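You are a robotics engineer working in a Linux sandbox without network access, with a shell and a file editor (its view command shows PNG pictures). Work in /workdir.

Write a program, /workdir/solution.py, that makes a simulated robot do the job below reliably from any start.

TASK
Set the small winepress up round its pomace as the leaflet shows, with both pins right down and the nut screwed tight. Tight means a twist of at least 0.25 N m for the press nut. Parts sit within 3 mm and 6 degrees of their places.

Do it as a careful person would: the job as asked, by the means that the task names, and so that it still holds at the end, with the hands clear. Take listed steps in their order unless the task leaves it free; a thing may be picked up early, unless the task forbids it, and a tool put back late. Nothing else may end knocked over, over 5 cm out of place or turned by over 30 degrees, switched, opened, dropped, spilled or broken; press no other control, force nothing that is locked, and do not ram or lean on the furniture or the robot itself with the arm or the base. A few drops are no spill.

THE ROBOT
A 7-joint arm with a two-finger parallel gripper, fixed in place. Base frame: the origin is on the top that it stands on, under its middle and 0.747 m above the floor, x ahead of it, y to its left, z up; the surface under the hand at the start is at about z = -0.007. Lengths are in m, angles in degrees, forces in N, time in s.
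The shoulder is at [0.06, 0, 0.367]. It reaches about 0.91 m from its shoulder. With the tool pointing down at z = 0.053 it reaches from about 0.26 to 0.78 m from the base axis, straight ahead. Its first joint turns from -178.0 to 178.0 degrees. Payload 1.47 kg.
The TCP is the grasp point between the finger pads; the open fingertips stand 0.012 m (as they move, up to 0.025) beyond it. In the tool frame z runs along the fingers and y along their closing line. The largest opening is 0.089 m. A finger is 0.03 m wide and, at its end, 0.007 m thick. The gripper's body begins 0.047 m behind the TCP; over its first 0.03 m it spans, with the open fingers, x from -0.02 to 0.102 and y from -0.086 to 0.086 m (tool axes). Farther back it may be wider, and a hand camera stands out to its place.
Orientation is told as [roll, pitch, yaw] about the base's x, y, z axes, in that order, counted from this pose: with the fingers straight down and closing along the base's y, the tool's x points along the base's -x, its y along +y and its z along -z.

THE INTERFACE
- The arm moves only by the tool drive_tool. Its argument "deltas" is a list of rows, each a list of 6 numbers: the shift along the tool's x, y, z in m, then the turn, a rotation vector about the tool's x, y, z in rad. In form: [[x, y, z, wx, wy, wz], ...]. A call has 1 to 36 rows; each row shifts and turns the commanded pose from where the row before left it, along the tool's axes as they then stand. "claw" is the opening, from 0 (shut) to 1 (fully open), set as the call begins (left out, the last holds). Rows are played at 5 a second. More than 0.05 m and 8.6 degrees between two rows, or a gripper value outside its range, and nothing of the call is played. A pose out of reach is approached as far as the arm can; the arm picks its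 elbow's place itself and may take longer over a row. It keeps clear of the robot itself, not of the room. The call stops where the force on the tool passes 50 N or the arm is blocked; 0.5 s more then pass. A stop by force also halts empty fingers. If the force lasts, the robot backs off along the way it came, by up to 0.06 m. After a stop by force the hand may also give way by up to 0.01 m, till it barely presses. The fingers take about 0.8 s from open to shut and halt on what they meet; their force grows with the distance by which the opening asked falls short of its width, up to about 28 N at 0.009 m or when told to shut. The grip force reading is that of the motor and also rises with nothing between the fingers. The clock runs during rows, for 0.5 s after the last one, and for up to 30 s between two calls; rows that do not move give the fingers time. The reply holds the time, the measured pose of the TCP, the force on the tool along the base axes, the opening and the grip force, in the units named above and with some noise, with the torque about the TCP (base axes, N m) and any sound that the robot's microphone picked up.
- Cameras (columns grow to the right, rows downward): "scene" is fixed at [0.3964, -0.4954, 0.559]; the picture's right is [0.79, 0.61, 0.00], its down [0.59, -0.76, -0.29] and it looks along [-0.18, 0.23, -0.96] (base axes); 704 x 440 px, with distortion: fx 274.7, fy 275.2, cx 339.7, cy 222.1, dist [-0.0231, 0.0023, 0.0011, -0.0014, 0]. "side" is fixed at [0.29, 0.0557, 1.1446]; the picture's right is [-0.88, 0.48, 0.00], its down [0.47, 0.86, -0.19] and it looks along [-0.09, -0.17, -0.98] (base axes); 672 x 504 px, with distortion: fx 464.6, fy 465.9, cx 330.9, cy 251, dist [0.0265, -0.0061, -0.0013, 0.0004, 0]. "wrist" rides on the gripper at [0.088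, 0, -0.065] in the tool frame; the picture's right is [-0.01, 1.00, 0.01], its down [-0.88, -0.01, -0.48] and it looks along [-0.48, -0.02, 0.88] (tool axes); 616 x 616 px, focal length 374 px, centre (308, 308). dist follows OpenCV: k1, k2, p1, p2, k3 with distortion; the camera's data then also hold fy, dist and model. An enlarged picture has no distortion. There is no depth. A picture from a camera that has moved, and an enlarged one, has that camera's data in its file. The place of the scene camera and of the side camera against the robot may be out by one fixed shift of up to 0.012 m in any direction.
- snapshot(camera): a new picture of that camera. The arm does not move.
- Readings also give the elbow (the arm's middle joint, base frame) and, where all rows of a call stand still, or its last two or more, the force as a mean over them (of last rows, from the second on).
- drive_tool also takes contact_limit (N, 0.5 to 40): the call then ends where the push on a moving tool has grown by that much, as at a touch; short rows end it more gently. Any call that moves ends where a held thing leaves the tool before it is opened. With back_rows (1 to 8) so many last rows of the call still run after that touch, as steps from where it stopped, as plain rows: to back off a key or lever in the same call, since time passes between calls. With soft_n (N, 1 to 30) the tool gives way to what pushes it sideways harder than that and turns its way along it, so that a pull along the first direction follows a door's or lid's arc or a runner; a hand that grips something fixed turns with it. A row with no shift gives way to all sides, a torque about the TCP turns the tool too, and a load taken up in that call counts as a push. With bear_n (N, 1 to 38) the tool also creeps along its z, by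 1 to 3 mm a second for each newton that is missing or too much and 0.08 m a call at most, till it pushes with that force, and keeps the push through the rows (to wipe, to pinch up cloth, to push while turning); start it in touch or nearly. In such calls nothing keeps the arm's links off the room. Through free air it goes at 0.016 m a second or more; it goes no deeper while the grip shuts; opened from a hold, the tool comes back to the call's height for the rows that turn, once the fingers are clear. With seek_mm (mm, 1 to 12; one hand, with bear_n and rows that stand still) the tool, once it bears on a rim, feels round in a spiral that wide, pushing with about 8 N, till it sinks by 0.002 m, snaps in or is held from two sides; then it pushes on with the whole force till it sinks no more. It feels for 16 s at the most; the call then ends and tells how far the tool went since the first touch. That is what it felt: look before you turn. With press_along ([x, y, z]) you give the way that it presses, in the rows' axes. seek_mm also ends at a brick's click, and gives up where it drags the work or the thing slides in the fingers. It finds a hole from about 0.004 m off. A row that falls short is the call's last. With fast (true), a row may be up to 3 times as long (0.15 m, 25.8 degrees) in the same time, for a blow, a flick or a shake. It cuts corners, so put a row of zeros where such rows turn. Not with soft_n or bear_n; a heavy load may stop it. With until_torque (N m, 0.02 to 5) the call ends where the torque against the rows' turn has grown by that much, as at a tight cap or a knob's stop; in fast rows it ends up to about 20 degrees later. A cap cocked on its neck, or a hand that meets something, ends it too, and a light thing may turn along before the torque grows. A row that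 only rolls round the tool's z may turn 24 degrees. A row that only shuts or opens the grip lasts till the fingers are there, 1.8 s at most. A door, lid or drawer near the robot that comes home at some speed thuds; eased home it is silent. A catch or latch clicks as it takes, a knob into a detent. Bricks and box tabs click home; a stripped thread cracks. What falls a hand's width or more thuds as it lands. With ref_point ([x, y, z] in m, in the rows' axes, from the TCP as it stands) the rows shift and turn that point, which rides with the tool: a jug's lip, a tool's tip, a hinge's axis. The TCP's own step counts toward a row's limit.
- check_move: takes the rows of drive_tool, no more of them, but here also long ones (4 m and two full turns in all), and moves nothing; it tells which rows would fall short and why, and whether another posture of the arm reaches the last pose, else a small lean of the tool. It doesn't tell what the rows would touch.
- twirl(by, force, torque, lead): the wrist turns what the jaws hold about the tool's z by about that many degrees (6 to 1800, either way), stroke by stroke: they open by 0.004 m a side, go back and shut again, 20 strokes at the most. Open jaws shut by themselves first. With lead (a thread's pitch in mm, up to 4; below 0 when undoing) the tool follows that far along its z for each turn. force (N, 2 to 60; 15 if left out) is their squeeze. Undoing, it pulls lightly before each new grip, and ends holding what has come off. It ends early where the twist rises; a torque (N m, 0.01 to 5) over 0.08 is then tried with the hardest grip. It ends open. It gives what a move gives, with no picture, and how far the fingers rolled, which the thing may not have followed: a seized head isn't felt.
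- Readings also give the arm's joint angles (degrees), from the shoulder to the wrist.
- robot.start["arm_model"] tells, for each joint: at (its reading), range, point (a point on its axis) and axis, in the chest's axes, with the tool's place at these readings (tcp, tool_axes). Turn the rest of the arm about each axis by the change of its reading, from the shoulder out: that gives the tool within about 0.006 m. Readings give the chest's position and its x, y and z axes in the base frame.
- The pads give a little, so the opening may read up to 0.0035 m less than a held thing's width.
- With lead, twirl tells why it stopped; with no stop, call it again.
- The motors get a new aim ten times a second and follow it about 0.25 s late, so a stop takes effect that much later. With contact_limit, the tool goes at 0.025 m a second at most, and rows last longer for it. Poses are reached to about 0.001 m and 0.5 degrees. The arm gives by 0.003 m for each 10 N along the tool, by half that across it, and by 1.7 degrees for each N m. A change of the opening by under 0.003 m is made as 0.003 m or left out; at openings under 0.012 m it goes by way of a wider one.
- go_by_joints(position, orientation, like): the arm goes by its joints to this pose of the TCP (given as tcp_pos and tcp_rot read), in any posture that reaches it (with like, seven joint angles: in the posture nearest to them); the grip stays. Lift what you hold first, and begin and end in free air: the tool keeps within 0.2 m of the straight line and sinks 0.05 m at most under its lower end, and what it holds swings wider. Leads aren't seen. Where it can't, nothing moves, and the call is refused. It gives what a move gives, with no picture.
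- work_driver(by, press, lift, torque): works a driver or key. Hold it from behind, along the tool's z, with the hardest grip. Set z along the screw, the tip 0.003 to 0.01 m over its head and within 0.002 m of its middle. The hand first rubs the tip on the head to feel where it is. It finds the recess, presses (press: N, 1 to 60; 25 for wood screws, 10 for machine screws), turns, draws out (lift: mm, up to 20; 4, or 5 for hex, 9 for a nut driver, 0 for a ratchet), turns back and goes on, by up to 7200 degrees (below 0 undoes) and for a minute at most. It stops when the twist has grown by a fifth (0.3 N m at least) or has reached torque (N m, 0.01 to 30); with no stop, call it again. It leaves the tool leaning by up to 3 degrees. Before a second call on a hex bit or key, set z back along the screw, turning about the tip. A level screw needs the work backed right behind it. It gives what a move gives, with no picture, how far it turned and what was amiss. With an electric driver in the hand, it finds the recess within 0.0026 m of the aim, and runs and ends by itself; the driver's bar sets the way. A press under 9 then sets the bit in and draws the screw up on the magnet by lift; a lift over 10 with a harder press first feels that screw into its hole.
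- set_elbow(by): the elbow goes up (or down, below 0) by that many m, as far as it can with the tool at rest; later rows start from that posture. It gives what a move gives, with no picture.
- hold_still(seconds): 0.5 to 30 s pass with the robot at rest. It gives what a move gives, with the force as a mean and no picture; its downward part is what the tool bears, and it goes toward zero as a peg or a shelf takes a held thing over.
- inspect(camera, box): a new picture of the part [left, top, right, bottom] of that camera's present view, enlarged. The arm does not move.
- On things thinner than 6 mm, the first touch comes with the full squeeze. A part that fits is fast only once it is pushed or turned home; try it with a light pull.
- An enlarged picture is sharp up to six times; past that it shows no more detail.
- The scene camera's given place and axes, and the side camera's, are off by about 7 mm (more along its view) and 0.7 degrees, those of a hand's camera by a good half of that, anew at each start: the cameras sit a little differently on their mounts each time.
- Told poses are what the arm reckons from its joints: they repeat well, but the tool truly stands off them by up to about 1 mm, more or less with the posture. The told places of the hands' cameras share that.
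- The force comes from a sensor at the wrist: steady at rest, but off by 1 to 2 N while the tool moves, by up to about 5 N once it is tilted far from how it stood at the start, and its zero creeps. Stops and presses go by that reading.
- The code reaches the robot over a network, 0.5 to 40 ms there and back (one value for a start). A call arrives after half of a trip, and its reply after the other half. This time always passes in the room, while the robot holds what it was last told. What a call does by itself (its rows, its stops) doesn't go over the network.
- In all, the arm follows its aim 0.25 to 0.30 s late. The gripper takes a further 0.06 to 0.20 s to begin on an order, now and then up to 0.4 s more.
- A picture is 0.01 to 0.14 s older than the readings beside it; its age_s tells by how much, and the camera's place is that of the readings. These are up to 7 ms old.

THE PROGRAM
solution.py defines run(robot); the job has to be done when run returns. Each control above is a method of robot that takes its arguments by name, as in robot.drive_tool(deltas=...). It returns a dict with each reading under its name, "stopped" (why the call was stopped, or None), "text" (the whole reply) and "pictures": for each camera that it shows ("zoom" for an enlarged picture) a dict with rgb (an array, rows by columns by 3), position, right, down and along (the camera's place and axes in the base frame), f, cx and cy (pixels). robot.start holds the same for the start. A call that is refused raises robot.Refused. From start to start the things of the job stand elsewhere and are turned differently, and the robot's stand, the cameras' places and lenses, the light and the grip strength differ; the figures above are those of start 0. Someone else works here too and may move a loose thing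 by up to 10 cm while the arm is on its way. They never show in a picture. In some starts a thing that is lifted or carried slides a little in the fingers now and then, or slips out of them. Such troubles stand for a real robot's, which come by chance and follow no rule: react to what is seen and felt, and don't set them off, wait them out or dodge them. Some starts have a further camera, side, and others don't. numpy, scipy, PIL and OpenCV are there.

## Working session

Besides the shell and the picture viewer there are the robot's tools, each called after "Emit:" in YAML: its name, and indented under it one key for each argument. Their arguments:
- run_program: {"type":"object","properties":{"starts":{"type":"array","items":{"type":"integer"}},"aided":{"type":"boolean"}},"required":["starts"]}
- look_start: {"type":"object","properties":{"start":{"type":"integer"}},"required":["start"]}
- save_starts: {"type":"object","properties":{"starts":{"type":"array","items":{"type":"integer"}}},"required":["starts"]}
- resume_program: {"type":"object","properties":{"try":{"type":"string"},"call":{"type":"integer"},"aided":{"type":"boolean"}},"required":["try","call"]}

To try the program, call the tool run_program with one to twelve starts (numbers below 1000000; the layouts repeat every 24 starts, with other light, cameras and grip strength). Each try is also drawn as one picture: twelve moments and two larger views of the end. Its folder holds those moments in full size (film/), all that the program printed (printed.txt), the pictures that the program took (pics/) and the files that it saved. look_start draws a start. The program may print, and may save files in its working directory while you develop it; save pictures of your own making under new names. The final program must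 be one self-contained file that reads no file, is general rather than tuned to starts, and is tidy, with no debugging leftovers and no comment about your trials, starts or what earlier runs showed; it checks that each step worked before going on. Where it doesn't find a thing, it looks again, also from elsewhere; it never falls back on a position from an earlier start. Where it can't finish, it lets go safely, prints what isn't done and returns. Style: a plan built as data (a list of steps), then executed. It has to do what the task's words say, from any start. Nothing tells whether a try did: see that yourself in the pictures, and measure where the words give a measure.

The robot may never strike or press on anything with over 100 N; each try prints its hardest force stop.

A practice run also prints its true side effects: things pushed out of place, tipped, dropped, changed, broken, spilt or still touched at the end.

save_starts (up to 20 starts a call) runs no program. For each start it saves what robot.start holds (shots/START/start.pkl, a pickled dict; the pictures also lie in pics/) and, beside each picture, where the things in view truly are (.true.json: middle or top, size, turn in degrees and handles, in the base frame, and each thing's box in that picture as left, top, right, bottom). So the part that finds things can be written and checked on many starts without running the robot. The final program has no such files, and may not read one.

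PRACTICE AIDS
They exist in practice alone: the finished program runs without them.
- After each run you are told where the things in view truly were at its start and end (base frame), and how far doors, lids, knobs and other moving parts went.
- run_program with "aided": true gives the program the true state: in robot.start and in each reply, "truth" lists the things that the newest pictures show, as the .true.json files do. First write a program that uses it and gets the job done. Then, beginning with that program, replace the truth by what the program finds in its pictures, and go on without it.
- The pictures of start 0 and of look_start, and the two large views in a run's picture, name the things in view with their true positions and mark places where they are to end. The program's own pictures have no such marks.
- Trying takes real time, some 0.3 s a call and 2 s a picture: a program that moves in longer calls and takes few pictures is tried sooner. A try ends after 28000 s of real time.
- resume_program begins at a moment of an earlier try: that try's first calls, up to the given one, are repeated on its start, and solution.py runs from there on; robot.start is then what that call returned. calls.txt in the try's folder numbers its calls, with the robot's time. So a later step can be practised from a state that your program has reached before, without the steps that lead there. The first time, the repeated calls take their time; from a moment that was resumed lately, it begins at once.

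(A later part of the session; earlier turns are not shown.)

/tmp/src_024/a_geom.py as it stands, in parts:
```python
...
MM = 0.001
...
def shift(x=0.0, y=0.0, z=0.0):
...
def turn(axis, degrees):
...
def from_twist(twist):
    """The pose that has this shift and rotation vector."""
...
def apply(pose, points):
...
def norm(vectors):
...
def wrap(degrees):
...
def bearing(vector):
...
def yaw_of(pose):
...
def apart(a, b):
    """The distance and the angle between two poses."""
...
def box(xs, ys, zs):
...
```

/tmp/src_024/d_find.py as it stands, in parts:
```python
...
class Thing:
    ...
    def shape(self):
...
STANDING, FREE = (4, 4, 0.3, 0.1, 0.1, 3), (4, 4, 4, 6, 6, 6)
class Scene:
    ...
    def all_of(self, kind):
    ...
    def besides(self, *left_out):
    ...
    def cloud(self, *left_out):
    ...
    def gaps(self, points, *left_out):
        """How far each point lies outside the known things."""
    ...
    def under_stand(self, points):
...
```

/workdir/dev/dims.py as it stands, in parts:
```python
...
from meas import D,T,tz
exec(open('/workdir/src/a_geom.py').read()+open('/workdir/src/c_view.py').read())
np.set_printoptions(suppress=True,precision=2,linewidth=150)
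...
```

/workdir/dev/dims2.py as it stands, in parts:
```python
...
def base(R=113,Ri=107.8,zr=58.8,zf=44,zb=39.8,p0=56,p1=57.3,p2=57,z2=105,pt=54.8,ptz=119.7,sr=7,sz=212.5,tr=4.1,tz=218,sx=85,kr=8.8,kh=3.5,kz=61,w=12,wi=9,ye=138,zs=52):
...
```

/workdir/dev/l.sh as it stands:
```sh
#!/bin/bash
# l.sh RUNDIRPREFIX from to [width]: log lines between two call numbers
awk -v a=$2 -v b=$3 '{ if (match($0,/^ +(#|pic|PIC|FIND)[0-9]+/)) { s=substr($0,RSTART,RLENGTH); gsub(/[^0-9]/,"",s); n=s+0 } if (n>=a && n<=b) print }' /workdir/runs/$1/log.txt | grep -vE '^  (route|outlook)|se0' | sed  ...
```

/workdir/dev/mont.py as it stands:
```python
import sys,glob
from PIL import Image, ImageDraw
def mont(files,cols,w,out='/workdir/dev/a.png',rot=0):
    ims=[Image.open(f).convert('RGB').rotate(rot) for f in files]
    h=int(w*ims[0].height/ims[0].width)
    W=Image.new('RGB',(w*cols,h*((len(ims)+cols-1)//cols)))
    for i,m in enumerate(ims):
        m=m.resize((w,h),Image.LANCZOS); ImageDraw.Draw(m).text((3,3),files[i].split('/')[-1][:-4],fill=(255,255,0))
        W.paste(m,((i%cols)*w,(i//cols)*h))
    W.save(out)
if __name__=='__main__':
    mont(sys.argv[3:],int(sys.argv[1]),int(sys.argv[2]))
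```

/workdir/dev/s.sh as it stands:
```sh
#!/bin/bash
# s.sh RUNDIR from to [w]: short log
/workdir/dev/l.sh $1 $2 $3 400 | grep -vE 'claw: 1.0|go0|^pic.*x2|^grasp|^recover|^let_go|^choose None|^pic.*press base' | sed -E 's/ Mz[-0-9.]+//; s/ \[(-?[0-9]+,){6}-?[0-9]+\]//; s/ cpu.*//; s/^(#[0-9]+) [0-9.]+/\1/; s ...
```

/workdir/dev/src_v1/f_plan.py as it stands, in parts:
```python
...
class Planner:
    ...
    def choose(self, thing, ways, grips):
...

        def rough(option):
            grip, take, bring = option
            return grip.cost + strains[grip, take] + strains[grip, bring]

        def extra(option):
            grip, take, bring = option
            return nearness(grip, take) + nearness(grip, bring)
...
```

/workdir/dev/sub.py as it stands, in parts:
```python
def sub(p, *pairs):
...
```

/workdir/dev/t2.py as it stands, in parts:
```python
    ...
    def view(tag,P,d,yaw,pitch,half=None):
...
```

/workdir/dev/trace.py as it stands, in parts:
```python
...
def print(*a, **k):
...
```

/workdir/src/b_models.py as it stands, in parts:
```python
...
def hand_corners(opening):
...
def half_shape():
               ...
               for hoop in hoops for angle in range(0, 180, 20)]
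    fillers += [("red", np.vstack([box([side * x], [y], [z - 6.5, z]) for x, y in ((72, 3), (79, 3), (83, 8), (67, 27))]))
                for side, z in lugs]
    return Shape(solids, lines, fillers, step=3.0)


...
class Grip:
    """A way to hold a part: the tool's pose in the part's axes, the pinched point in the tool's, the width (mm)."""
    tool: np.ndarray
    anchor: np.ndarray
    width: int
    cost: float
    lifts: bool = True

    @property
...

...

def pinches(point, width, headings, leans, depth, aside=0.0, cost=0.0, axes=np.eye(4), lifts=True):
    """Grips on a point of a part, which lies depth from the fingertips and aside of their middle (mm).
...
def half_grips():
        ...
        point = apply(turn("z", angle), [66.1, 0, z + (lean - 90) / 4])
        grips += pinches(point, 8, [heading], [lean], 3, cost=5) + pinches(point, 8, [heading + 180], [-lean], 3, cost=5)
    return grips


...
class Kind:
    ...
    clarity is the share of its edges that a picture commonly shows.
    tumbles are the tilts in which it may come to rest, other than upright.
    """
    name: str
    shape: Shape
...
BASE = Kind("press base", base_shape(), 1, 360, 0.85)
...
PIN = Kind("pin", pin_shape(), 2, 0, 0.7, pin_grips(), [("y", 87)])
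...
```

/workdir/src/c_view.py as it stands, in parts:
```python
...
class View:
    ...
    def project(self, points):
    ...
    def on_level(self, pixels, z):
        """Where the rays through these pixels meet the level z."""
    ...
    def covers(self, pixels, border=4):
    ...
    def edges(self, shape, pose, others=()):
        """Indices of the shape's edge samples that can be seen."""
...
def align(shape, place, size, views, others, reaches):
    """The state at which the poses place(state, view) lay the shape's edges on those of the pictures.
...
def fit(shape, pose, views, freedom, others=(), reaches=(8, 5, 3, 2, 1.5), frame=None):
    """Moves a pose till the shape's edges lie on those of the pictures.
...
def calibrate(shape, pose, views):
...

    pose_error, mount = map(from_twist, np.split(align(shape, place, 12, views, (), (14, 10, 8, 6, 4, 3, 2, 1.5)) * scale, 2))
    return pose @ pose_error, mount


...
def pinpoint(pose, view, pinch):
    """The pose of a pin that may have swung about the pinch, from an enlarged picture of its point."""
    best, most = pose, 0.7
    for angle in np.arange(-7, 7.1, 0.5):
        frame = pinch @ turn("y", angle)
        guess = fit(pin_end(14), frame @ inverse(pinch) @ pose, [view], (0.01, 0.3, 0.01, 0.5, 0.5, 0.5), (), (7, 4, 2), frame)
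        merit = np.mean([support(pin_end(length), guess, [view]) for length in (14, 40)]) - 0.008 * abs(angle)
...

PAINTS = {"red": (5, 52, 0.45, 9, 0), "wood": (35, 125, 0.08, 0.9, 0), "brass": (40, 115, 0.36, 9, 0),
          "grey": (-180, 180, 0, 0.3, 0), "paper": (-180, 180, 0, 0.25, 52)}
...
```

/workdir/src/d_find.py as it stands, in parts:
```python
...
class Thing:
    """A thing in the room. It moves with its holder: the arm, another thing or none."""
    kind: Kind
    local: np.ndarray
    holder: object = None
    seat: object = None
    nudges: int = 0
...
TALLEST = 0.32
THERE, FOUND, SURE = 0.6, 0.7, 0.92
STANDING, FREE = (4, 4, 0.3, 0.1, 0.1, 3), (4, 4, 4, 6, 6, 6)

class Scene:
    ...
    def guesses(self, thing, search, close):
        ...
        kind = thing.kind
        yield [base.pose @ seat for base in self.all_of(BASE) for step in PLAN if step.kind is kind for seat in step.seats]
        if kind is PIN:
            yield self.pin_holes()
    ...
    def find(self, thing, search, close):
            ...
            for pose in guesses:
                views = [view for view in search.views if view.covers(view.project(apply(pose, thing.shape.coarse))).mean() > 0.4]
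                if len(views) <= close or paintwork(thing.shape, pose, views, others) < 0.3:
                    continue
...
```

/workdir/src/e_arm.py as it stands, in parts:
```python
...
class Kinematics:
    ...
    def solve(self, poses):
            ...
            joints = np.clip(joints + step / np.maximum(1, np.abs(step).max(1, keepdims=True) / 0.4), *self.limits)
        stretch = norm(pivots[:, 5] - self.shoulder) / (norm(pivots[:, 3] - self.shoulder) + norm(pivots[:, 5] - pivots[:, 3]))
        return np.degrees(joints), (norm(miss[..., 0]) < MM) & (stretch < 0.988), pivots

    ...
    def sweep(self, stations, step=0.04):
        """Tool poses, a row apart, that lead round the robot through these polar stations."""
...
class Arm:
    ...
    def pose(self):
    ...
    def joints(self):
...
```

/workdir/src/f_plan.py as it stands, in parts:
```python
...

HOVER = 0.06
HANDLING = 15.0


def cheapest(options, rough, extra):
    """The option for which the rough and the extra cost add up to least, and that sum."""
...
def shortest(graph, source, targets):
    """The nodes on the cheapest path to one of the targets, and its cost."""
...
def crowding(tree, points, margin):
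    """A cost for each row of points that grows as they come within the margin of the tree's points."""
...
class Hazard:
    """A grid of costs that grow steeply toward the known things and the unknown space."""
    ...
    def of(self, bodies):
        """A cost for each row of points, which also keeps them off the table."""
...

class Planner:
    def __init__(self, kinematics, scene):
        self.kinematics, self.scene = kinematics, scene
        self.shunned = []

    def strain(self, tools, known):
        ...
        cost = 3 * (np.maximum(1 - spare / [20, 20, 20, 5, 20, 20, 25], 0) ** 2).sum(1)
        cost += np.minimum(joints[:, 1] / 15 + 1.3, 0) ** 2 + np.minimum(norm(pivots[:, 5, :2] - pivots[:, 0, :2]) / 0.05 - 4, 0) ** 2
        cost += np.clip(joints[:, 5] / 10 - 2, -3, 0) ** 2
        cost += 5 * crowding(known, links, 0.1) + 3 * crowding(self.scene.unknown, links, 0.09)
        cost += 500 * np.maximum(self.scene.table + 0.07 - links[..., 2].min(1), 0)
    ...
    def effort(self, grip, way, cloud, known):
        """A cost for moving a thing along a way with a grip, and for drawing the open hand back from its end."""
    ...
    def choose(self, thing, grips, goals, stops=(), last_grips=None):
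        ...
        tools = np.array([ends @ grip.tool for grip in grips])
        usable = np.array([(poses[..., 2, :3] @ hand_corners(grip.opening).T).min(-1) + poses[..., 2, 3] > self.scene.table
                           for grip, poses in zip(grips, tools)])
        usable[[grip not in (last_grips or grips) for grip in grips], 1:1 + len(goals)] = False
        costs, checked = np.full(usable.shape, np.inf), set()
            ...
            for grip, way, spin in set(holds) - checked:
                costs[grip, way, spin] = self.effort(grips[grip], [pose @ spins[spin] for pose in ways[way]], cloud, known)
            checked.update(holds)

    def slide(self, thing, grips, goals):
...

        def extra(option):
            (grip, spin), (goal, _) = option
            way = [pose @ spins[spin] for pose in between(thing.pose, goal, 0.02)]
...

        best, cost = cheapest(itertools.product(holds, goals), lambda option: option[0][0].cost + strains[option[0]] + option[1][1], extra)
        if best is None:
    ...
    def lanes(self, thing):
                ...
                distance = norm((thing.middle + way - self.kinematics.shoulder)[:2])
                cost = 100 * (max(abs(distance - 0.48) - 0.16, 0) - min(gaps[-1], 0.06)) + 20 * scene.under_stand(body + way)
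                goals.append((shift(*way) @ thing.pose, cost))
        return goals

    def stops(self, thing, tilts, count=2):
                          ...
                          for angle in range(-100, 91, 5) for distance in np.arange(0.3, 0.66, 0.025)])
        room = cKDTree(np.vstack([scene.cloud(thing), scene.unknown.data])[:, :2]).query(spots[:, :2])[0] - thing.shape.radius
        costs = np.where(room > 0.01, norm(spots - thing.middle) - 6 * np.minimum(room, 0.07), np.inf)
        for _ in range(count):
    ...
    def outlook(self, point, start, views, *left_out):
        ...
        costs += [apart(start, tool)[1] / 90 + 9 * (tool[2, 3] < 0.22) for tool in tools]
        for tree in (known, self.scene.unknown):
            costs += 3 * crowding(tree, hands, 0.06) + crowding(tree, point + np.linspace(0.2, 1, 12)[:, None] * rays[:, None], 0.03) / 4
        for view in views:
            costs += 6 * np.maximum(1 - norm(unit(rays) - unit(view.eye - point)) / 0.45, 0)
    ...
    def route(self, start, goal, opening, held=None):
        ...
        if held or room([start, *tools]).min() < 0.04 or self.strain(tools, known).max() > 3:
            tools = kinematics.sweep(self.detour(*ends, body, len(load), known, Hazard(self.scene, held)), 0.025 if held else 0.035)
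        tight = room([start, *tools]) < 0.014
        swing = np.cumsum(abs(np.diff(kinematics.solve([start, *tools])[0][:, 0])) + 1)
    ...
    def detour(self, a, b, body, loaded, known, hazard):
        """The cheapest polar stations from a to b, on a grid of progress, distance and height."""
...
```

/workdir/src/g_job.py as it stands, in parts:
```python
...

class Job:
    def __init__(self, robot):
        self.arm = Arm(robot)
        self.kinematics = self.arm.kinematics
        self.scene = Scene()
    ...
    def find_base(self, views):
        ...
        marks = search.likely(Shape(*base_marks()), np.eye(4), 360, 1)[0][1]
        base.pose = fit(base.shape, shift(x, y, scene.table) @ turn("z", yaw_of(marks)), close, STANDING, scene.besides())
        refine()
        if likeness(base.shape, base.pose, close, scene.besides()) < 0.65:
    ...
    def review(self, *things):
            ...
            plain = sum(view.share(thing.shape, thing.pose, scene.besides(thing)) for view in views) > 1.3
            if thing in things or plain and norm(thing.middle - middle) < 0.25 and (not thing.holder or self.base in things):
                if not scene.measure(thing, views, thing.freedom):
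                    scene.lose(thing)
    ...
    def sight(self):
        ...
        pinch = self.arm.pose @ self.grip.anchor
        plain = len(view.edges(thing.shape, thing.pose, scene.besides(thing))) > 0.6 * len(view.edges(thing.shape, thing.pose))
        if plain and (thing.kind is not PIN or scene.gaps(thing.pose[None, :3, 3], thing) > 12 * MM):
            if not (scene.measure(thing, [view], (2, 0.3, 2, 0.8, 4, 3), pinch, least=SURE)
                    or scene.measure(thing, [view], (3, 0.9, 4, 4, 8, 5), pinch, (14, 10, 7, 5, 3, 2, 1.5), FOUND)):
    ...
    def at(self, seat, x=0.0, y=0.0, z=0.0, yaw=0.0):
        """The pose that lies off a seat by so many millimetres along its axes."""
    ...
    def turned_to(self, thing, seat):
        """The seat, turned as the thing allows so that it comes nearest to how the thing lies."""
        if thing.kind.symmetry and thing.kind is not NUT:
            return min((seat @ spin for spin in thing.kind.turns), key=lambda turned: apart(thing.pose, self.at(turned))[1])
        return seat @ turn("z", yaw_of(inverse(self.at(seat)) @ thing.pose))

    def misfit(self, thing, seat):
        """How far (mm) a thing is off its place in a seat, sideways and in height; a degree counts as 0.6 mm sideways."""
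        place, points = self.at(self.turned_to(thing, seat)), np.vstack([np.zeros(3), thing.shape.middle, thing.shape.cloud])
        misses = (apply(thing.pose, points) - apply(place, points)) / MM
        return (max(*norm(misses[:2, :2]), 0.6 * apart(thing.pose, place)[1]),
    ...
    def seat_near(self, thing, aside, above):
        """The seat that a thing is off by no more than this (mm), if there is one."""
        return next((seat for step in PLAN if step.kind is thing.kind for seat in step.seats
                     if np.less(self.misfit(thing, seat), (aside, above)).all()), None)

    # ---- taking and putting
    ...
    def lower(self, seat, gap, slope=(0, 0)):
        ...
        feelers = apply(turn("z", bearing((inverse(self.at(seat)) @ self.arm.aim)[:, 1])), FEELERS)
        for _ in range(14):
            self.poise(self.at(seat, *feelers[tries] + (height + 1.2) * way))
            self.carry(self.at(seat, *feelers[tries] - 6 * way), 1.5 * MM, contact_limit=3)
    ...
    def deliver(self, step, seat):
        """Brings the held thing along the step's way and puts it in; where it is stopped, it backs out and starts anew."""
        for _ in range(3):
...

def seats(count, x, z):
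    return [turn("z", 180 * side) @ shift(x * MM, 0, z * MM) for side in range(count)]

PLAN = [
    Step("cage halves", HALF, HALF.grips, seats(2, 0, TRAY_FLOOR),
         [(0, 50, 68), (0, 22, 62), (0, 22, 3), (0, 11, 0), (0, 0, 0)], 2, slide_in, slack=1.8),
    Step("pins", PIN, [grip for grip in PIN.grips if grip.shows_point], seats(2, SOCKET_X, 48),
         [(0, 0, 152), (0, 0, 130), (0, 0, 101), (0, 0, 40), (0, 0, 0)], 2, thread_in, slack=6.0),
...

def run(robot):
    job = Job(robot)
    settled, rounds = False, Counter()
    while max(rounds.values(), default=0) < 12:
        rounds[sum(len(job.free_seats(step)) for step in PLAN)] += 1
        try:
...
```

```bash
cd /workdir && dev/s.sh runs/025_start55 350 400 130 | head -70; grep -E "^ *(pic|PIC|tip|TIP)1(3|4|5)[0-9]" runs/025_start55/log.txt | cut -c1-170; python3 dev/mont.py 3 420 runs/025_start55/m135_tip.jpg runs/025_start55/m360_block.jpg $(ls runs/025_start55/m36[5-9]_block.jpg | head -1)
```

```text
  pic134x1 pin (held) 0.89 d=[0.4 -0.1 0.1 0.0 0.5 -0.4] at[452.7 -100.5 58.6 -120.6 1.2 1.7] err[-3.3 0.4 0.2] yaw-52.5 tilt 2.1/1
  TIP135 0.08/0.33 d=[0.0 0.0 0.0] at[452.7 -100.5 58.6 -120.6 1.2 1.7]
  pic139x1 pin (held) 0.94 d=[0.2 -0.3 0.2 -0.2 -1.5 0.3] at[82.0 -0.1 197.9 -0.5 1.3 0.6] err[-0.0 -0.5 0.1] yaw-53.4 tilt 1.4/1
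  tip140 0.95/0.98 d=[0.3 -0.3 0.0] at[82.2 -0.4 197.9 -0.5 1.2 0.7]
  pic140x1 press base 0.90 d=[-0.5 -0.8 0.0 -0.0 0.0 -0.0] at[0.0 0.0 0.0 0.0 0.0 0.0] err[-0.5 0.1 19.7] yaw0.0 tilt 0.1/0
  PIC143x1 pin (held) 0.95 d=[-1.9 -0.3 1.5 -0.1 0.6 -0.5] at[84.4 0.5 177.7 0.5 -0.8 0.1] err[0.0 0.4 -0.1] yaw-52.5 tilt 0.9/1
  tip144 0.95/0.98 d=[0.5 -0.3 -0.0] at[84.8 0.2 177.7 0.5 -1.1 0.2]
  pic144x1 press base 0.91 d=[0.0 0.0 -0.0 -0.0 -0.0 0.0] at[0.0 0.0 0.0 0.0 0.0 0.0] err[-0.5 0.0 19.7] yaw0.0 tilt 0.1/0
  pic147x1 press base 0.90 d=[-0.2 0.2 0.0 -0.0 0.0 0.0] at[0.0 0.0 0.0 0.0 0.0 0.0] err[-0.3 0.3 19.7] yaw0.0 tilt 0.1/0
  pic148x1 cage half 0.84 d=[0.2 0.8 -0.2 0.5 -0.3 -0.4] at[-0.0 -0.5 44.8 179.7 0.0 -0.1] err[-1.2 -0.4 -0.4] yaw-0.3 tilt 0.0/0
  pic148x1 cage half 0.88 d=[0.5 0.1 -0.1 0.1 -0.2 -0.0] at[0.2 -0.1 44.9 0.1 -0.0 0.2] err[0.1 -0.3 -0.5] yaw0.2 tilt 0.3/0awk: fatal: cannot open file `/workdir/runs/runs/025_start55/log.txt' for reading: No such file or directory
```

View /workdir/dev/a.png

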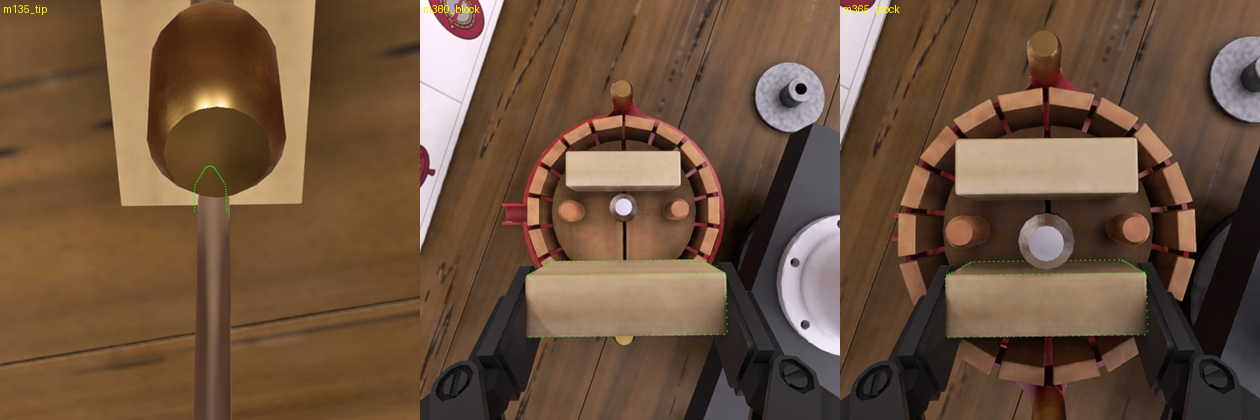

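```bash
cd /workdir && dev/s.sh 025_start55 350 392 150 | head -50
```

```text
#350 dr5 {cl12} H[-455.0 216.4 20.0 -49.1 -0.1 0] F[1.0,-0.5,-0.5] o78.0 g21 
pic351x1 block (held) 0.94 d=[0 0 0.3 0.4 0.3 0.5] at[-455.5 216.4 19.8 -49.2 0.6 0.1] err[-1.4 -0.3 -0.3] yaw-0.1 tilt 0.6/0
#352 dr5 H[-357.4 194.3 88.1 -66.5 0.8 -0.3] F[1.7,-0.7,-0.3] o78.0 g21 
#353 dr1 H[-337.3 192.8 95.1 -71.2 0.9 -0.2] F[1.5,-1.2,-0.3] o78.0 g22 
#355 dr7 H[-209.6 210.3 28.2 -110.7 0.4 -0.5] F[2.1,-1.4,-0.1] o78.0 g21 
#358 dr14 H[-38.0 -0.5 190.6 -179.9 0.1 0] F[1.2,-1.2,-0.1] o78.0 g21 
#359 dr1 {cl3} H[-38.1 0 190.6 -179.8 0.1 -0.1] F[1.0,-1.2,-0.1] o78.0 g21 
PIC360x1 block (held) FAIL 09 d=[0 0 0 0 0 0] at[-38.1 0 190.6 -179.8 0.1 -0.1] err[-0.1 -0.2 -18.0] yaw0.4 tilt 0.1/1
PIC360x1 block (held) 0.98 d=[9.1 -0.5 -14.7 -0.9 -0.1 -0.2] at[-39.0 0.3 207.9 179.9 0.2 0.8] err[0.1 0.8 -0.7] yaw0.1 tilt 0.9/1
PIC360x1 press base 0.87 d=[0.5 1.6 0 0 0 0] at[0 0 0 0 0 0] err[0.2 0.2 19.4] yaw0.1 tilt 0.1/0
#361 dr4 {cl6} H[-38.2 0.1 190.6 179.9 0.1 0.1] F[1.4,-1.2,0.1] o78.0 g20 
#362 dr6 {cl3} H[-27.8 0.5 171.2 179.9 0.2 0.1] F[1.1,-0.8,-0.4] o78.0 g20 
pic363x1 block (held) 0.91 d=[0.3 -0.1 0 -0.1 -0.5 -0.2] at[-27.7 0.5 171.5 -180.0 0.7 0.3] err[0.1 0.3 -0.1] yaw0.2 tilt 0.8/1
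#364 dr8 {cl3} H[-27.5 0.5 144.0 -179.9 0.3 0.1] F[1.2,-1.4,-0.1] o78.0 g21 row 8: touch
pic365x1 block (held) 0.95 d=[0.2 -0.1 -0.5 0 -0.1 -0.1] at[-27.7 0.6 144.5 -179.9 0.4 0.1] err[0 0.8 0] yaw0.2 tilt 0.5/0
#366 dr1 {cl10} H[-28.9 -0.5 170.6 -179.8 -0.2 0] F[1.6,-1.3,0] o78.0 g21 
#367 dr1 {cl10} H[-38.8 0.3 190.6 -179.8 -0.2 0] F[1.2,-1.3,-0.1] o78.0 g21 
#368 dr1 {cl3} H[-38.5 0.1 190.2 -179.9 -0.3 0.1] F[1.2,-1.3,-0.2] o78.0 g21 
pic369x1 block (held) 0.99 d=[0.3 -0.1 0.3 0 0.1 0] at[-38.1 0.1 190.2 -179.9 -0.4 0.2] err[0.7 0.5 0.6] yaw0.1 tilt 0.5/0
#370 dr6 {cl3} H[-28.1 0.3 170.2 -179.9 -0.4 0.2] F[1.3,-0.9,0] o78.0 g21 
pic371x1 block (held) 0.94 d=[0.1 0 -0.3 0 -0.2 0] at[-28.3 0.3 170.5 -179.9 -0.3 0.2] err[0.6 0.4 -0.1] yaw0.2 tilt 0.4/0
#372 dr8 {cl3} H[-28.0 0 143.9 -179.8 -0.2 0.2] F[1.6,-1.3,-0.5] o78.0 g21 row 8: touch
pic373x1 block (held) 0.97 d=[0 -0.1 -0.2 0 0 0] at[-28.1 0.1 144.2 -179.8 -0.1 0.2] err[0.7 0.2 0.6] yaw0.2 tilt 0.3/0
#374 dr1 {cl10} H[-28.3 -0.4 171.1 179.8 -0.1 0.1] F[1.3,-1.4,-0.3] o78.0 g21 
#375 dr1 {cl10} H[-37.9 0 191.1 179.9 -0.1 0.1] F[1.4,-1.1,-0.2] o78.0 g20 
#376 dr1 {cl3} H[-37.7 -0.1 190.9 179.9 -0.2 0.1] F[1.4,-1.2,-0.3] o78.0 g21 
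pic377x1 block (held) 0.98 d=[-0.2 0 -0.1 0 0 0.1] at[-37.9 0 190.9 179.8 -0.2 0.1] err[0.9 0.3 0.3] yaw-0.2 tilt 0.3/0
#378 dr6 {cl3} H[-28.3 -0.1 171.4 179.7 0.1 -0.2] F[1.0,-1.1,-0.1] o78.0 g20 
pic379x1 block (held) 0.92 d=[0.3 0.1 0.1 0.1 0 0] at[-28.1 -0.2 171.5 179.7 0.1 -0.3] err[0.4 0 1.0] yaw-0.3 tilt 0.2/0
#380 dr8 {cl3} H[-28.0 0 145.2 179.7 0.2 -0.3] F[1.3,-1.2,0] o78.0 g21 row 8: touch
pic381x1 block (held) 0.95 d=[0.3 0 0 0 0 -0.1] at[-27.8 0 145.4 179.8 0.2 -0.2] err[0.4 -0.2 0.8] yaw-0.2 tilt 0.2/0
#382 dr1 {cl10} H[-28.2 -0.5 171.1 179.9 -0.1 0.1] F[1.5,-1.1,-0.4] o78.0 g20 
#383 dr1 {cl10} H[-38.6 -0.6 190.6 -179.7 -0.2 0.1] F[1.1,-1.0,-0.1] o78.0 g21 
!! advance: the block does not go into its place
#384 dr5 {cl12} H[-38.8 -0.7 210.3 -179.7 -0.1 0.1] F[1.6,-1.2,-0.3] o78.0 g21 
aside ['block', '']
choose cost 17.4 g45 w78 pick[12 206 225 100 -35 1] put[-36 355 15 126 -35 0]
park ['']
#385 dr6 H[10.5 118.5 259.9 20.1 -0.4 0.2] F[2.1,-1.2,-0.2] o78.0 g21 
#386 dr5 H[100.1 169.2 290.4 55.6 -0.5 0] F[2.3,-1.5,0.5] o78.0 g21 
#389 dr5 H[166.0 130.0 220.9 90.6 0 -0.3] F[2.2,-1.5,-0.1] o78.0 g21 
```

```bash
cd /workdir && sed -n '95,$p' src/a_geom.py; sed '/^class Thing/,$d' src/d_find.py
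```

```text
def apart(a, b):
    """The distance and the angle between two poses."""
    twist = to_twist(inverse(a) @ b)
    return norm(twist[:3]), np.degrees(norm(twist[3:]))


def thinned(points, cell):
    """Indices of about one point in each cell."""
    return np.unique(np.round(points / cell).astype(int), axis=0, return_index=True)[1]


# ---------------------------------------------------------------- shapes

def box(xs, ys, zs):
    return np.array(list(itertools.product(xs, ys, zs)), float)


def arc(radius, z, x=0.0, y=0.0, start=0.0, end=360.0, sides=24):
    angles = np.radians(np.linspace(start, end, sides + 1))
    return np.c_[x + radius * np.cos(angles), y + radius * np.sin(angles), np.full(sides + 1, z)]


def lathe(profile, x=0.0, y=0.0, sides=20):
    return np.vstack([arc(radius, z, x, y, sides=sides)[:-1] for radius, z in profile])


def ball(radius, x, z):
    angles = np.radians(np.arange(-78.75, 90, 22.5))
    return lathe(zip(radius * np.cos(angles), z + radius * np.sin(angles)), x, sides=14)


class Shape:
    """Convex solids (paint, corners), sampled along their edges and faces.

    lines are further edges that lie in level faces; fillers are solids without edges to go by.
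    """

    def __init__(self, solids, lines=(), fillers=(), step=2.5):
        self.hulls, edges, skin = [], [], []
        for index, (paint, corners) in enumerate([*solids, *fillers]):
            hull = ConvexHull(corners * MM)
            self.hulls.append(planes_of(hull))
            edges += [(index, *edge) for edge in self._edges(hull) if index < len(solids)]
            skin += [(paint, *spot) for spot in self._skin(hull, 1.5 * step * MM)]
        up = np.array([0.0, 0.0, 1.0])
        edges += [(-1, a * MM, b * MM, up, up) for line in lines for a, b in zip(line, line[1:])]
        samples = []
        for owner, a, b, left, right in edges:
            count = max(1, round(norm(b - a) / (step * MM)))
            samples += [np.r_[a + (b - a) * (k + 0.5) / count, unit(b - a), left, right, norm(b - a) / count, owner]
                        for k in range(count)]
        samples = np.array(samples)
        samples = samples[self.distance(samples[:, :3]) > -0.2 * MM]
        self.points, self.tangents, self.left, self.right = np.split(samples[:, :12], 4, axis=1)
        self.lengths = samples[:, 12]
        self.sharp = (samples[:, 13] < 0) | ((self.left * self.right).sum(1) < 0.75)
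        paints, spots, normals = map(np.array, zip(*skin))
        keep = thinned(spots, 1.5 * step * MM)
        keep = keep[self.distance(spots[keep]) > -0.2 * MM]
        self.paints, self.spots, self.normals = paints[keep], spots[keep], normals[keep]
        rims = self.points[self.sharp]
        self.cloud = np.vstack([self.spots, rims[thinned(rims, step * MM)]])
        self.coarse = self.cloud[thinned(self.cloud, 0.018)]
        self.middle = (self.cloud.min(0) + self.cloud.max(0)) / 2
        self.radius = norm(self.cloud - self.middle).max()

    @staticmethod
    def _edges(hull):
        for face, others in enumerate(hull.neighbors):
            for corner, other in enumerate(others):
                left, right = hull.equations[[face, other], :3]
                if other > face and left @ right < 0.9999:
                    yield (*hull.points[np.delete(hull.simplices[face], corner)], left, right)

    @staticmethod
    def _skin(hull, step):
        for corners, plane in zip(hull.points[hull.simplices], hull.equations):
            count = int(np.ceil(norm(np.cross(*(corners[1:] - corners[0]))) / step ** 2))
            weights = (0.3 + np.outer(np.arange(count), [0.7549, 0.5698])) % 1
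            weights = np.where(weights.sum(1, keepdims=True) > 1, 1 - weights, weights)
            for spot in corners[0] + weights @ (corners[1:] - corners[0]):
                yield spot, plane[:3]

    def distance(self, points):
        return hull_distance(self.hulls, points)

    def laid(self, tilt):
        """The pose in which the shape, so tilted, stands on the level z = 0 with its middle over the origin."""
        return shift(*-apply(tilt, self.middle)[:2], -apply(tilt, self.cloud)[:, 2].min()) @ tilt

    def outline(self, eye):
        """Which edge samples face this eye, and which of them lie on a solid's silhouette."""
        sight = eye - self.points
        left, right = (sight * self.left).sum(1) > 0, (sight * self.right).sum(1) > 0
        return (left != right) | (left & right & self.sharp), left != right


def planes_of(hull):
    return np.unique(hull.equations.round(6), axis=0)


def hull_distance(hulls, points):
    """How far the points lie outside the nearest convex hull, at least."""
    return np.min([(planes[:, :3] @ points.T + planes[:, 3:]).max(0) for planes in hulls], axis=0)


def hidden(hulls, points, eye, margin=-0.3 * MM):
    """Which points lie behind one of the convex hulls, grown by the margin."""
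    behind = np.zeros(len(points), bool)
    for planes in hulls:
        here = planes[:, :3] @ points.T + planes[:, 3:] - margin
        there = (planes[:, :3] @ eye + planes[:, 3] - margin)[:, None]
        crossing = np.abs(here) / (np.abs(here) + np.abs(there) + 1e-12)
        enter = np.where(here > 0, np.where(there > 0, 2.0, crossing), 0.0).max(0)
        leave = np.where((here <= 0) & (there > 0), crossing, 1.0).min(0)
        behind |= enter < leave
    return behind



# ---------------------------------------------------------------- finding things

class Search:
    """Matches the level edges of shapes against pictures, over a patch of the table."""

    def __init__(self, views, low, high, table, cell):
        self.views, self.cell = views, cell
        self.corner = np.r_[low, table]
        self.size = np.ceil((np.array(high) - low) / cell).astype(int)
        self.layers = {}

    def layer(self, height):
        """The pictures' edges laid out on one level, by direction."""
        if height not in self.layers:
            corner, total, seen = self.corner + [0, 0, height], 0, 0
            for view in self.views:
                width = 1 + 2 * round(0.75 * self.cell * view.focal / max(view.eye[2] - corner[2], 0.1))
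                spread = [cv2.dilate(image, np.ones((width, width))) for image in view.strokes]
                total = total + np.array([view.plan(image, corner, self.cell, self.size) for image in spread])
                seen = seen + view.plan(view.clear, corner, self.cell, self.size)
            self.layers[height] = (total / (seen + 0.15) * 255).astype(np.uint8)
        return self.layers[height]

    def likely(self, shape, rest, symmetry, count):
        """The likeliest poses, with their scores, of a shape that lies over the table in the given way."""
        points, tangents = apply(rest, shape.points), shape.tangents @ rest[:3, :3].T
        above = apply(inverse(rest), apply(rest, shape.middle) + [0, 0, 10])
        upper = np.maximum(shape.left @ rest[2, :3], shape.right @ rest[2, :3]) > 0.1
        index = np.flatnonzero(shape.outline(above)[0] & upper & (np.abs(tangents[:, 2]) < 0.7))
        index = index[~hidden(shape.hulls, shape.points[index], above)]
        index = index[thinned(points[index], max(2 * self.cell, shape.lengths[index].sum() / 50))]
        layers = [self.layer(round(z / 0.005) * 0.005) for z in points[index, 2]]
        border = int(norm(points[:, :2]).max() / self.cell) + 2
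        columns, rows = self.size - 2 * border
        best, yaws = np.zeros((rows, columns), np.uint16), np.zeros((rows, columns))
        turns = max(1, round(np.radians(symmetry) * shape.radius / (2.5 * self.cell)))
        for yaw in np.arange(turns) * symmetry / turns:
            cells = (apply(turn("z", yaw), points[index]) / self.cell).round().astype(int) + border
            runs = ((bearing(tangents[index].T) + yaw) / 22.5).round().astype(int) % 8
            score = np.zeros_like(best)
            for layer, (x, y, _), run in zip(layers, cells, runs):
                score += layer[run, y:y + rows, x:x + columns]
            yaws[score > best] = yaw
            best = np.maximum(best, score)
        best, poses = blurred(best.astype(np.float32), 0.8), []
        for _ in range(count):
            _, score, _, (x, y) = cv2.minMaxLoc(best)
            cv2.circle(best, (x, y), round(0.4 * shape.radius / self.cell), 0.0, -1)
            place = self.corner + np.array([x + border, y + border, 0]) * self.cell
            poses.append((score / (len(index) + 8), shift(*place) @ turn("z", yaws[y, x]) @ rest))
        return poses

    def best(self, kind, tilts, count, height=0.0):
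        """The likeliest poses of a thing at one of these tilts, whose lowest point is at this height."""
        rests = [shift(z=height) @ kind.shape.laid(tilt) for tilt in tilts]
        found = []
        for rest in rests:
            symmetry = kind.symmetry if abs(rest[2, 2]) > 0.99 else 360
            found += self.likely(kind.shape, rest, symmetry, max(2, count // len(rests)))
        return [pose for _, pose in sorted(found, key=lambda find: -find[0])[:count]]


@dataclass(eq=False)
```

```bash
cd /workdir && cat src/*.py > /tmp/all.py && python3 - <<'EOF'
import re,ast,collections
s=open('/tmp/all.py').read(); t=ast.parse(s)
c=collections.Counter(re.findall(r'[A-Za-z_]\w*',s))
names=set()
for n in ast.walk(t):
    if isinstance(n,(ast.FunctionDef,ast.ClassDef)): names.add(n.name)
    if isinstance(n,ast.Name) and isinstance(n.ctx,ast.Store): names.add(n.id)
    if isinstance(n,ast.Attribute) and isinstance(n.ctx,ast.Store): names.add(n.attr)
    if isinstance(n,ast.alias): names.add(n.asname or n.name)
loads=set(n.id for n in ast.walk(t) if isinstance(n,ast.Name) and isinstance(n.ctx,ast.Load))|set(n.attr for n in ast.walk(t) if isinstance(n,ast.Attribute) and isinstance(n.ctx,ast.Load))
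print('unused',names-loads)
for f in ast.walk(t):
    if isinstance(f,ast.FunctionDef):
        st=set(n.id for n in ast.walk(f) if isinstance(n,ast.Name) and isinstance(n.ctx,ast.Store))|set(a.arg for a in f.args.args)
        ld=set(n.id for n in ast.walk(f) if isinstance(n,ast.Name) and isinstance(n.ctx,ast.Load))
        if st-ld-{'_','self'}: print(f.name,st-ld-{'_','self'})
EOF
awk 'length>120{print FILENAME":"FNR":"length}' src/*.py | sed 's/src\///' | tr '\n' ' '
```

```text
unused {'wrap', '__init__', '_', 'on_level'}
place {'view'}
detour {'cost'}
b_models.py:96:122 b_models.py:187:121 b_models.py:198:127 b_models.py:201:131 c_view.py:197:126 c_view.py:223:127 c_view.py:245:128 d_find.py:169:123 d_find.py:225:130 e_arm.py:43:127 f_plan.py:107:134 f_plan.py:138:123 f_plan.py:157:123 f_plan.py:176:139 f_plan.py:192:125 f_plan.py:204:126 f_plan.py:225:137 f_plan.py:243:132 f_plan.py:267:122 f_plan.py:268:130 f_plan.py:272:127 g_job.py:74:122 g_job.py:104:125 g_job.py:139:127 g_job.py:162:124 g_job.py:166:122 g_job.py:167:125 g_job.py:323:123 g_job.py:392:121 
```

```bash
cd /workdir && cat > /tmp/e.py <<'EOF'
exec(open('/workdir/dev/sub.py').read())
sub('src/a_geom.py','def wrap(degrees):…def bearing','')
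sub('src/b_models.py',
'''    fillers += [("red", np.vstack([box([side * x], [y], [z - 6.5, z]) for x, y in ((72, 3), (79, 3), (83, 8), (67, 27))]))
                for side, z in lugs]
''','''    web = [(72, 3), (79, 3), (83, 8), (67, 27)]
    fillers += [("red", np.vstack([box([side * x], [y], [z - 6.5, z]) for x, y in web])) for side, z in lugs]
''',
'''        grips += pinches(point, 8, [heading], [lean], 3, cost=5) + pinches(point, 8, [heading + 180], [-lean], 3, cost=5)
''','''        grips += pinches(point, 8, [heading], [lean], 3, cost=5)
        grips += pinches(point, 8, [heading + 180], [-lean], 3, cost=5)
''',
'''    for lean, depth, aside in ((32, 5, 13)…def board_grips''','''    corners = [(32, 5, 13), (45, 3.7, 12.3), (58, 3, 11), (72, 2.7, 7.5), (87, 5, 0), (105, 2.7, -6)]
    for (lean, depth, aside), side in itertools.product(corners, (1, -1)):
        grips += pinches((0, 0, 107.5), 16, [0], [side * lean], depth, -side * aside, 2)
    for z in (25, 50, 72):
        grips += pinches((0, 0, z), 6, (0, 180), [0], 0.9 + z / 20, cost=5 - z / 50, axes=turn("y", 87), lifts=False)
    for side in (1, -1):
        grips += pinches((0, 0, 10), 6, [0], [side * 130], 0.8, side * 15, 5, lifts=False)
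    return grips


''',
'''    """A way to hold a part: the tool's pose in the part's axes, the pinched point in the tool's, the width (mm)."""
''','''    """A way to hold a part: the tool's pose in the part's axes, the pinched point in the tool's, the width (mm).

    The cost grows as the hold gets less sure; a grip that does not lift serves to pull the part along the table.
    """
''',
'''    tumbles are the tilts in which it may come to rest, other than upright.
''','''    tumbles are the tilts in which it may come to rest, other than upright.
    A reversible thing is the same upside down.
''')
sub('src/c_view.py','    def on_level(self…    def covers','',
'''    pose_error, mount = map(from_twist, np.split(align(shape, place, 12, views, (), (14, 10, 8, 6, 4, 3, 2, 1.5)) * scale, 2))
    return pose @ pose_error, mount
''','''    errors = align(shape, place, 12, views, (), (14, 10, 8, 6, 4, 3, 2, 1.5)) * scale
    return pose @ from_twist(errors[:6]), from_twist(errors[6:])
''',
'''    best, most = pose, 0.7
''','''    best, most, play = pose, 0.7, (0.01, 0.3, 0.01, 0.5, 0.5, 0.5)
''','[view], (0.01, 0.3, 0.01, 0.5, 0.5, 0.5), (), (7, 4, 2)','[view], play, (), (7, 4, 2)',
'''            first, last, weakest, strongest, darkest =…    return np.mean(right''','''            first, last, weak, strong, dark = np.array([PAINTS[paint] for paint in shape.paints[index]]).T
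            hue, strength = bearing(tint), np.hypot(*tint) / (light + 16)
            right += list((hue >= first) & (hue <= last) & (strength >= weak) & (strength <= strong) & (light >= dark))
''',
'PAINTS = {','''# For each paint: the range of its hue, the range of its strength and its least lightness.
PAINTS = {''')
sub('src/d_find.py',
'''        yield [base.pose @ seat for base in self.all_of(BASE) for step in PLAN if step.kind is kind for seat in step.seats]
''','''        yield [base.pose @ seat for base in self.all_of(BASE) for seat in SEATS.get(kind, [])]
''',
'''                views = [view for view in search.views if view.covers(view.project(apply(pose, thing.shape.coarse))).mean() > 0.4]
''','''                body = apply(pose, thing.shape.coarse)
                views = [view for view in search.views if view.covers(view.project(body)).mean() > 0.4]
''',
'''    """A thing in the room. It moves with its holder: the arm, another thing or none."""
''','''    """A thing in the room. It moves with its holder: the arm, another thing or none.

    seat is the place in the press in which it has been seen to sit; nudges counts how often it was set right there.
    """
''',
'''THERE, FOUND, SURE = 0.6, 0.7, 0.92
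STANDING,''','''# How well pictures bear a pose out: enough to keep it, to accept a new one, to look no further.
THERE, FOUND, SURE = 0.6, 0.7, 0.92
# The likely errors (3 x mm, 3 x degrees) of a thing that stands on the table and of one that lies anyhow.
STANDING,''')
sub('src/e_arm.py',
'''        stretch = norm(pivots[:, 5] - self.shoulder) / (norm(pivots[:, 3] - self.shoulder) + norm(pivots[:, 5] - pivots[:, 3]))
''','''        upper, lower = pivots[:, 3] - self.shoulder, pivots[:, 5] - pivots[:, 3]
        stretch = norm(upper + lower) / (norm(upper) + norm(lower))
''')
sub('src/f_plan.py',
'''        cost += np.minimum(joints[:, 1] / 15 + 1.3, 0) ** 2 + np.minimum(norm(pivots[:, 5, :2] - pivots[:, 0, :2]) / 0.05 - 4, 0) ** 2
        cost += np.clip(joints[:, 5] / 10 - 2, -3, 0) ** 2
''','''        cost += np.minimum(joints[:, 1] / 15 + 1.3, 0) ** 2 + np.clip(joints[:, 5] / 10 - 2, -3, 0) ** 2
        cost += np.minimum(norm(pivots[:, 5, :2] - pivots[:, 0, :2]) / 0.05 - 4, 0) ** 2
''',
'''        usable = np.array([(poses[..., 2, :3] @ hand_corners(grip.opening).T).min(-1) + poses[..., 2, 3] > self.scene.table
                           for grip, poses in zip(grips, tools)])
''','''        usable = np.array([(poses[..., 2, :3] @ hand_corners(grip.opening).T).min(-1) + poses[..., 2, 3]
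                           for grip, poses in zip(grips, tools)]) > self.scene.table
''',
'''                costs[grip, way, spin] = self.effort(grips[grip], [pose @ spins[spin] for pose in ways[way]], cloud, known)
''','''                costs[grip, way, spin] = self.effort(grips[grip], np.array(ways[way]) @ spins[spin], cloud, known)
''',
'''        def extra(option):
''','''        def rough(option):
            (grip, spin), (_, cost) = option
            return grip.cost + strains[grip, spin] + cost

        def extra(option):
''','lambda option: option[0][0].cost + strains[option[0]] + option[1][1], extra)','rough, extra)',
'''                cost = 100 * (max(abs(distance - 0.48) - 0.16, 0) - min(gaps[-1], 0.06)) + 20 * scene.under_stand(body + way)
                goals.append((shift(*way) @ thing.pose, cost))
''','''                cost = 100 * (max(abs(distance - 0.48) - 0.16, 0) - min(gaps[-1], 0.06))
                goals.append((shift(*way) @ thing.pose, cost + 20 * scene.under_stand(body + way)))
''',
'''        room = cKDTree(np.vstack([scene.cloud(thing), scene.unknown.data])[:, :2]).query(spots[:, :2])[0] - thing.shape.radius
''','''        taken = cKDTree(np.vstack([scene.cloud(thing), scene.unknown.data])[:, :2])
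        room = taken.query(spots[:, :2])[0] - thing.shape.radius
''',
'''        for tree in (known, self.scene.unknown):
            costs += 3 * crowding(tree, hands, 0.06) + crowding(tree, point + np.linspace(0.2, 1, 12)[:, None] * rays[:, None], 0.03) / 4
''','''        lines = point + np.linspace(0.2, 1, 12)[:, None] * rays[:, None]
        for tree in (known, self.scene.unknown):
            costs += 3 * crowding(tree, hands, 0.06) + crowding(tree, lines, 0.03) / 4
''',
'''            tools = kinematics.sweep(self.detour(*ends, body, len(load), known, Hazard(self.scene, held)), 0.025 if held else 0.035)
''','''            stations = self.detour(*ends, body, len(load), known, Hazard(self.scene, held))
            tools = kinematics.sweep(stations, 0.025 if held else 0.035)
''',
'''        lengths = norm((tools.reshape(-1, 16)[first]…            near = np.isin''','''        places = (tools * [0.07, 0.07, 0.07, 1]).reshape(-1, 16)
        lengths = norm(places[first] - places[second])
        source, target = np.ravel_multi_index(
            ([0, len(shares) - 1], distances.searchsorted([a[1], b[1]]), heights.searchsorted([a[2], b[2]])), costs.shape)
        checked = np.zeros(costs.shape, bool)
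        while True:
            weights = lengths * (costs.flat[first] + costs.flat[second]) + 1e-9
            path, _ = shortest(csr_matrix((weights, (first, second)), (costs.size,) * 2), source, [target])
''',
'''        source, target = np.ravel_multi_index(
            ([0, len(shares) - 1], distances.searchsorted([a[1], b[1]]), heights.searchsorted([a[2], b[2]])), costs.shape)
''','''        ends = [0, len(shares) - 1], distances.searchsorted([a[1], b[1]]), heights.searchsorted([a[2], b[2]])
        source, target = np.ravel_multi_index(ends, costs.shape)
''',
'''class Planner:
''','''class Planner:
    """Chooses grips, free spots, places to look from and routes, each by the least cost."""

''',
'''HOVER = 0.06
HANDLING = 15.0
''','''HOVER = 0.06  # how far the open hand stands back from a thing, before and after holding it
HANDLING = 15.0  # the cost of taking a thing up and setting it down once
''')
sub('src/g_job.py',
'''class Job:
''','''class Job:
    """The work in hand: what is known, what the fingers hold, and the moves that every step is made of."""

''',
'''        base.pose = fit(base.shape, shift(x, y, scene.table) @ turn("z", yaw_of(marks)), close, STANDING, scene.besides())
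''','''        turned = shift(x, y, scene.table) @ turn("z", yaw_of(marks))
        base.pose = fit(base.shape, turned, close, STANDING, scene.besides())
''',
'''            if thing in things or plain and norm(thing.middle - middle) < 0.25 and (not thing.holder or self.base in things):
''','''            beside = norm(thing.middle - middle) < 0.25 and (not thing.holder or self.base in things)
            if thing in things or plain and beside:
''',
'''        plain = len(view.edges(thing.shape, thing.pose, scene.besides(thing))) > 0.6 * len(view.edges(thing.shape, thing.pose))
        if plain and (thing.kind is not PIN or scene.gaps(thing.pose[None, :3, 3], thing) > 12 * MM):
''','''        seen, facing = (len(view.edges(thing.shape, thing.pose, others)) for others in (scene.besides(thing), ()))
        if seen > 0.6 * facing and (thing.kind is not PIN or scene.gaps(thing.pose[None, :3, 3], thing) > 12 * MM):
''',
'''            return min((seat @ spin for spin in thing.kind.turns), key=lambda turned: apart(thing.pose, self.at(turned))[1])
''','''            return seat @ min(thing.kind.turns, key=lambda spin: apart(thing.pose, self.at(seat @ spin))[1])
''',
'''        """How far (mm) a thing is off its place in a seat, sideways and in height; a degree counts as 0.6 mm sideways."""
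        place, points = self.at(self.turned_to(thing, seat)), np.vstack([np.zeros(3), thing.shape.middle, thing.shape.cloud])
''','''        """How far (mm) a thing is off a seat, sideways and in height; a degree counts as 0.6 mm sideways."""
        place = self.at(self.turned_to(thing, seat))
        points = np.vstack([np.zeros(3), thing.shape.middle, thing.shape.cloud])
''',
'''        return next((seat for step in PLAN if step.kind is thing.kind for seat in step.seats
                     if np.less(self.misfit(thing, seat), (aside, above)).all()), None)
''','''        near = (seat for seat in SEATS[thing.kind] if np.less(self.misfit(thing, seat), (aside, above)).all())
        return next(near, None)
''',
'''"""Brings the held thing along the step's way and puts it in; where it is stopped, it backs out and starts anew."""''',
'''"""Brings the held thing along the step's way and puts it in; if it is stopped, it backs out and starts anew."""''',
'''FEELERS = […def set_in''','''# ---------------------------------------------------------------- putting parts in

# The shifts (mm) by which a part feels round for its way down.
FEELERS = [(x, y, 0) for x, y in [(0, 0), (0, 1.2), (0, -1.2), (1, 0), (-1, 0), (0, 2.6), (0, -2.6), (0, 4.2),
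                                  (0, -4.2), (1.5, 1.5), (-1.5, -1.5), (1.5, -1.5), (-1.5, 1.5), (0, 0)]]
FORK, CATCH = 70, 57.0
PITCH = 2.0  # of the spindle's thread (mm)
TWIST = 0.45  # to which the nut is tightened (N m)


''',
'        for _ in range(14):\n','        for _ in FEELERS:\n',
'''@dataclass(eq=False)
class Step:''','''# ---------------------------------------------------------------- the plan

@dataclass(eq=False)
class Step:''',
'''def seats(count, x, z):
''','''def places(count, x, z):
''',
''']


def run(robot):
''',''']
SEATS = {step.kind: step.seats for step in PLAN}
PATIENCE = 12  # how many rounds may pass without one more part in its place


def run(robot):
    """Works on the first step that has a free seat till none is left; after trouble it first takes stock."""
''','default=0) < 12:','default=0) < PATIENCE:')
import re
p='/workdir/src/g_job.py'; s=open(p).read(); s=re.sub(r'(?<![_\w])seats\((\d)',r'places(\1',s); open(p,'w').write(s)
EOF
python3 /tmp/e.py; awk 'length>120{print FILENAME":"FNR":"$0}' src/*.py; tail -52 src/g_job.py; ls runs/025_start51/film runs/025_start51/pics | grep -v png | head -5; cat runs/025_start51/printed.txt | head -3; tail -2 runs/025_start51/calls.txt | cut -c1-200
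```

```text
    """
    name: str
    kind: Kind
    grips: list
    seats: list
    way: list
    entry: int
    action: object = set_in
    slack: float = 2.4
    yaws: tuple = (0,)


def places(count, x, z):
    return [turn("z", 180 * side) @ shift(x * MM, 0, z * MM) for side in range(count)]


PLAN = [
    Step("cage halves", HALF, HALF.grips, places(2, 0, TRAY_FLOOR),
         [(0, 50, 68), (0, 22, 62), (0, 22, 3), (0, 11, 0), (0, 0, 0)], 2, slide_in, slack=1.8),
    Step("pins", PIN, [grip for grip in PIN.grips if grip.shows_point], places(2, SOCKET_X, 48),
         [(0, 0, 152), (0, 0, 130), (0, 0, 101), (0, 0, 40), (0, 0, 0)], 2, thread_in, slack=6.0),
    Step("boards", BOARD, BOARD.grips, places(2, 0, 120), [(0, 15, 65), (0, 0.5, 45), (0, 0, 20), (0, 0, 0)], 1),
    Step("blocks", BLOCK, BLOCK.grips, places(2, BLOCK_X, 136), [(10, 0, 55), (0, 0, 35), (0, 0, 5), (0, 0, 0)], 2),
    Step("plate", PLATE, PLATE.grips, places(1, 0, 170), [(0, 0, 75), (0, 0, 53), (0, 0, 0)], 1, slack=3.5),
    Step("nut", NUT, NUT.grips, places(1, 0, 198), [(0, 0, 46), (0, 0, 24), (0, 0, 10)], 1, screw_on, slack=3.5,
         yaws=tuple(range(0, 180, 30))),
]
SEATS = {step.kind: step.seats for step in PLAN}
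PATIENCE = 12  # how many rounds may pass without one more part in its place


def run(robot):
    """Works on the first step that has a free seat till none is left; after trouble it first takes stock."""
    job = Job(robot)
    settled, rounds = False, Counter()
    while max(rounds.values(), default=0) < PATIENCE:
        rounds[sum(len(job.free_seats(step)) for step in PLAN)] += 1
        try:
            if not settled:
                job.recover()
            step = next((step for step in PLAN if job.free_seats(step)), None)
            if step is None:
                return
            job.advance(step)
            settled = True
        except job.troubles as trouble:
            print(trouble)
            settled = False
    with suppress(*job.troubles):
        job.free_hand()
        job.arm.rise(0.05)
    print("Not done:", ", ".join(step.name for step in PLAN if job.free_seats(step)))
runs/025_start51/film:

runs/025_start51/pics:
000_scene.json
000_side.json
523 909.5 s drive_tool
524 909.5 s snapshot
```

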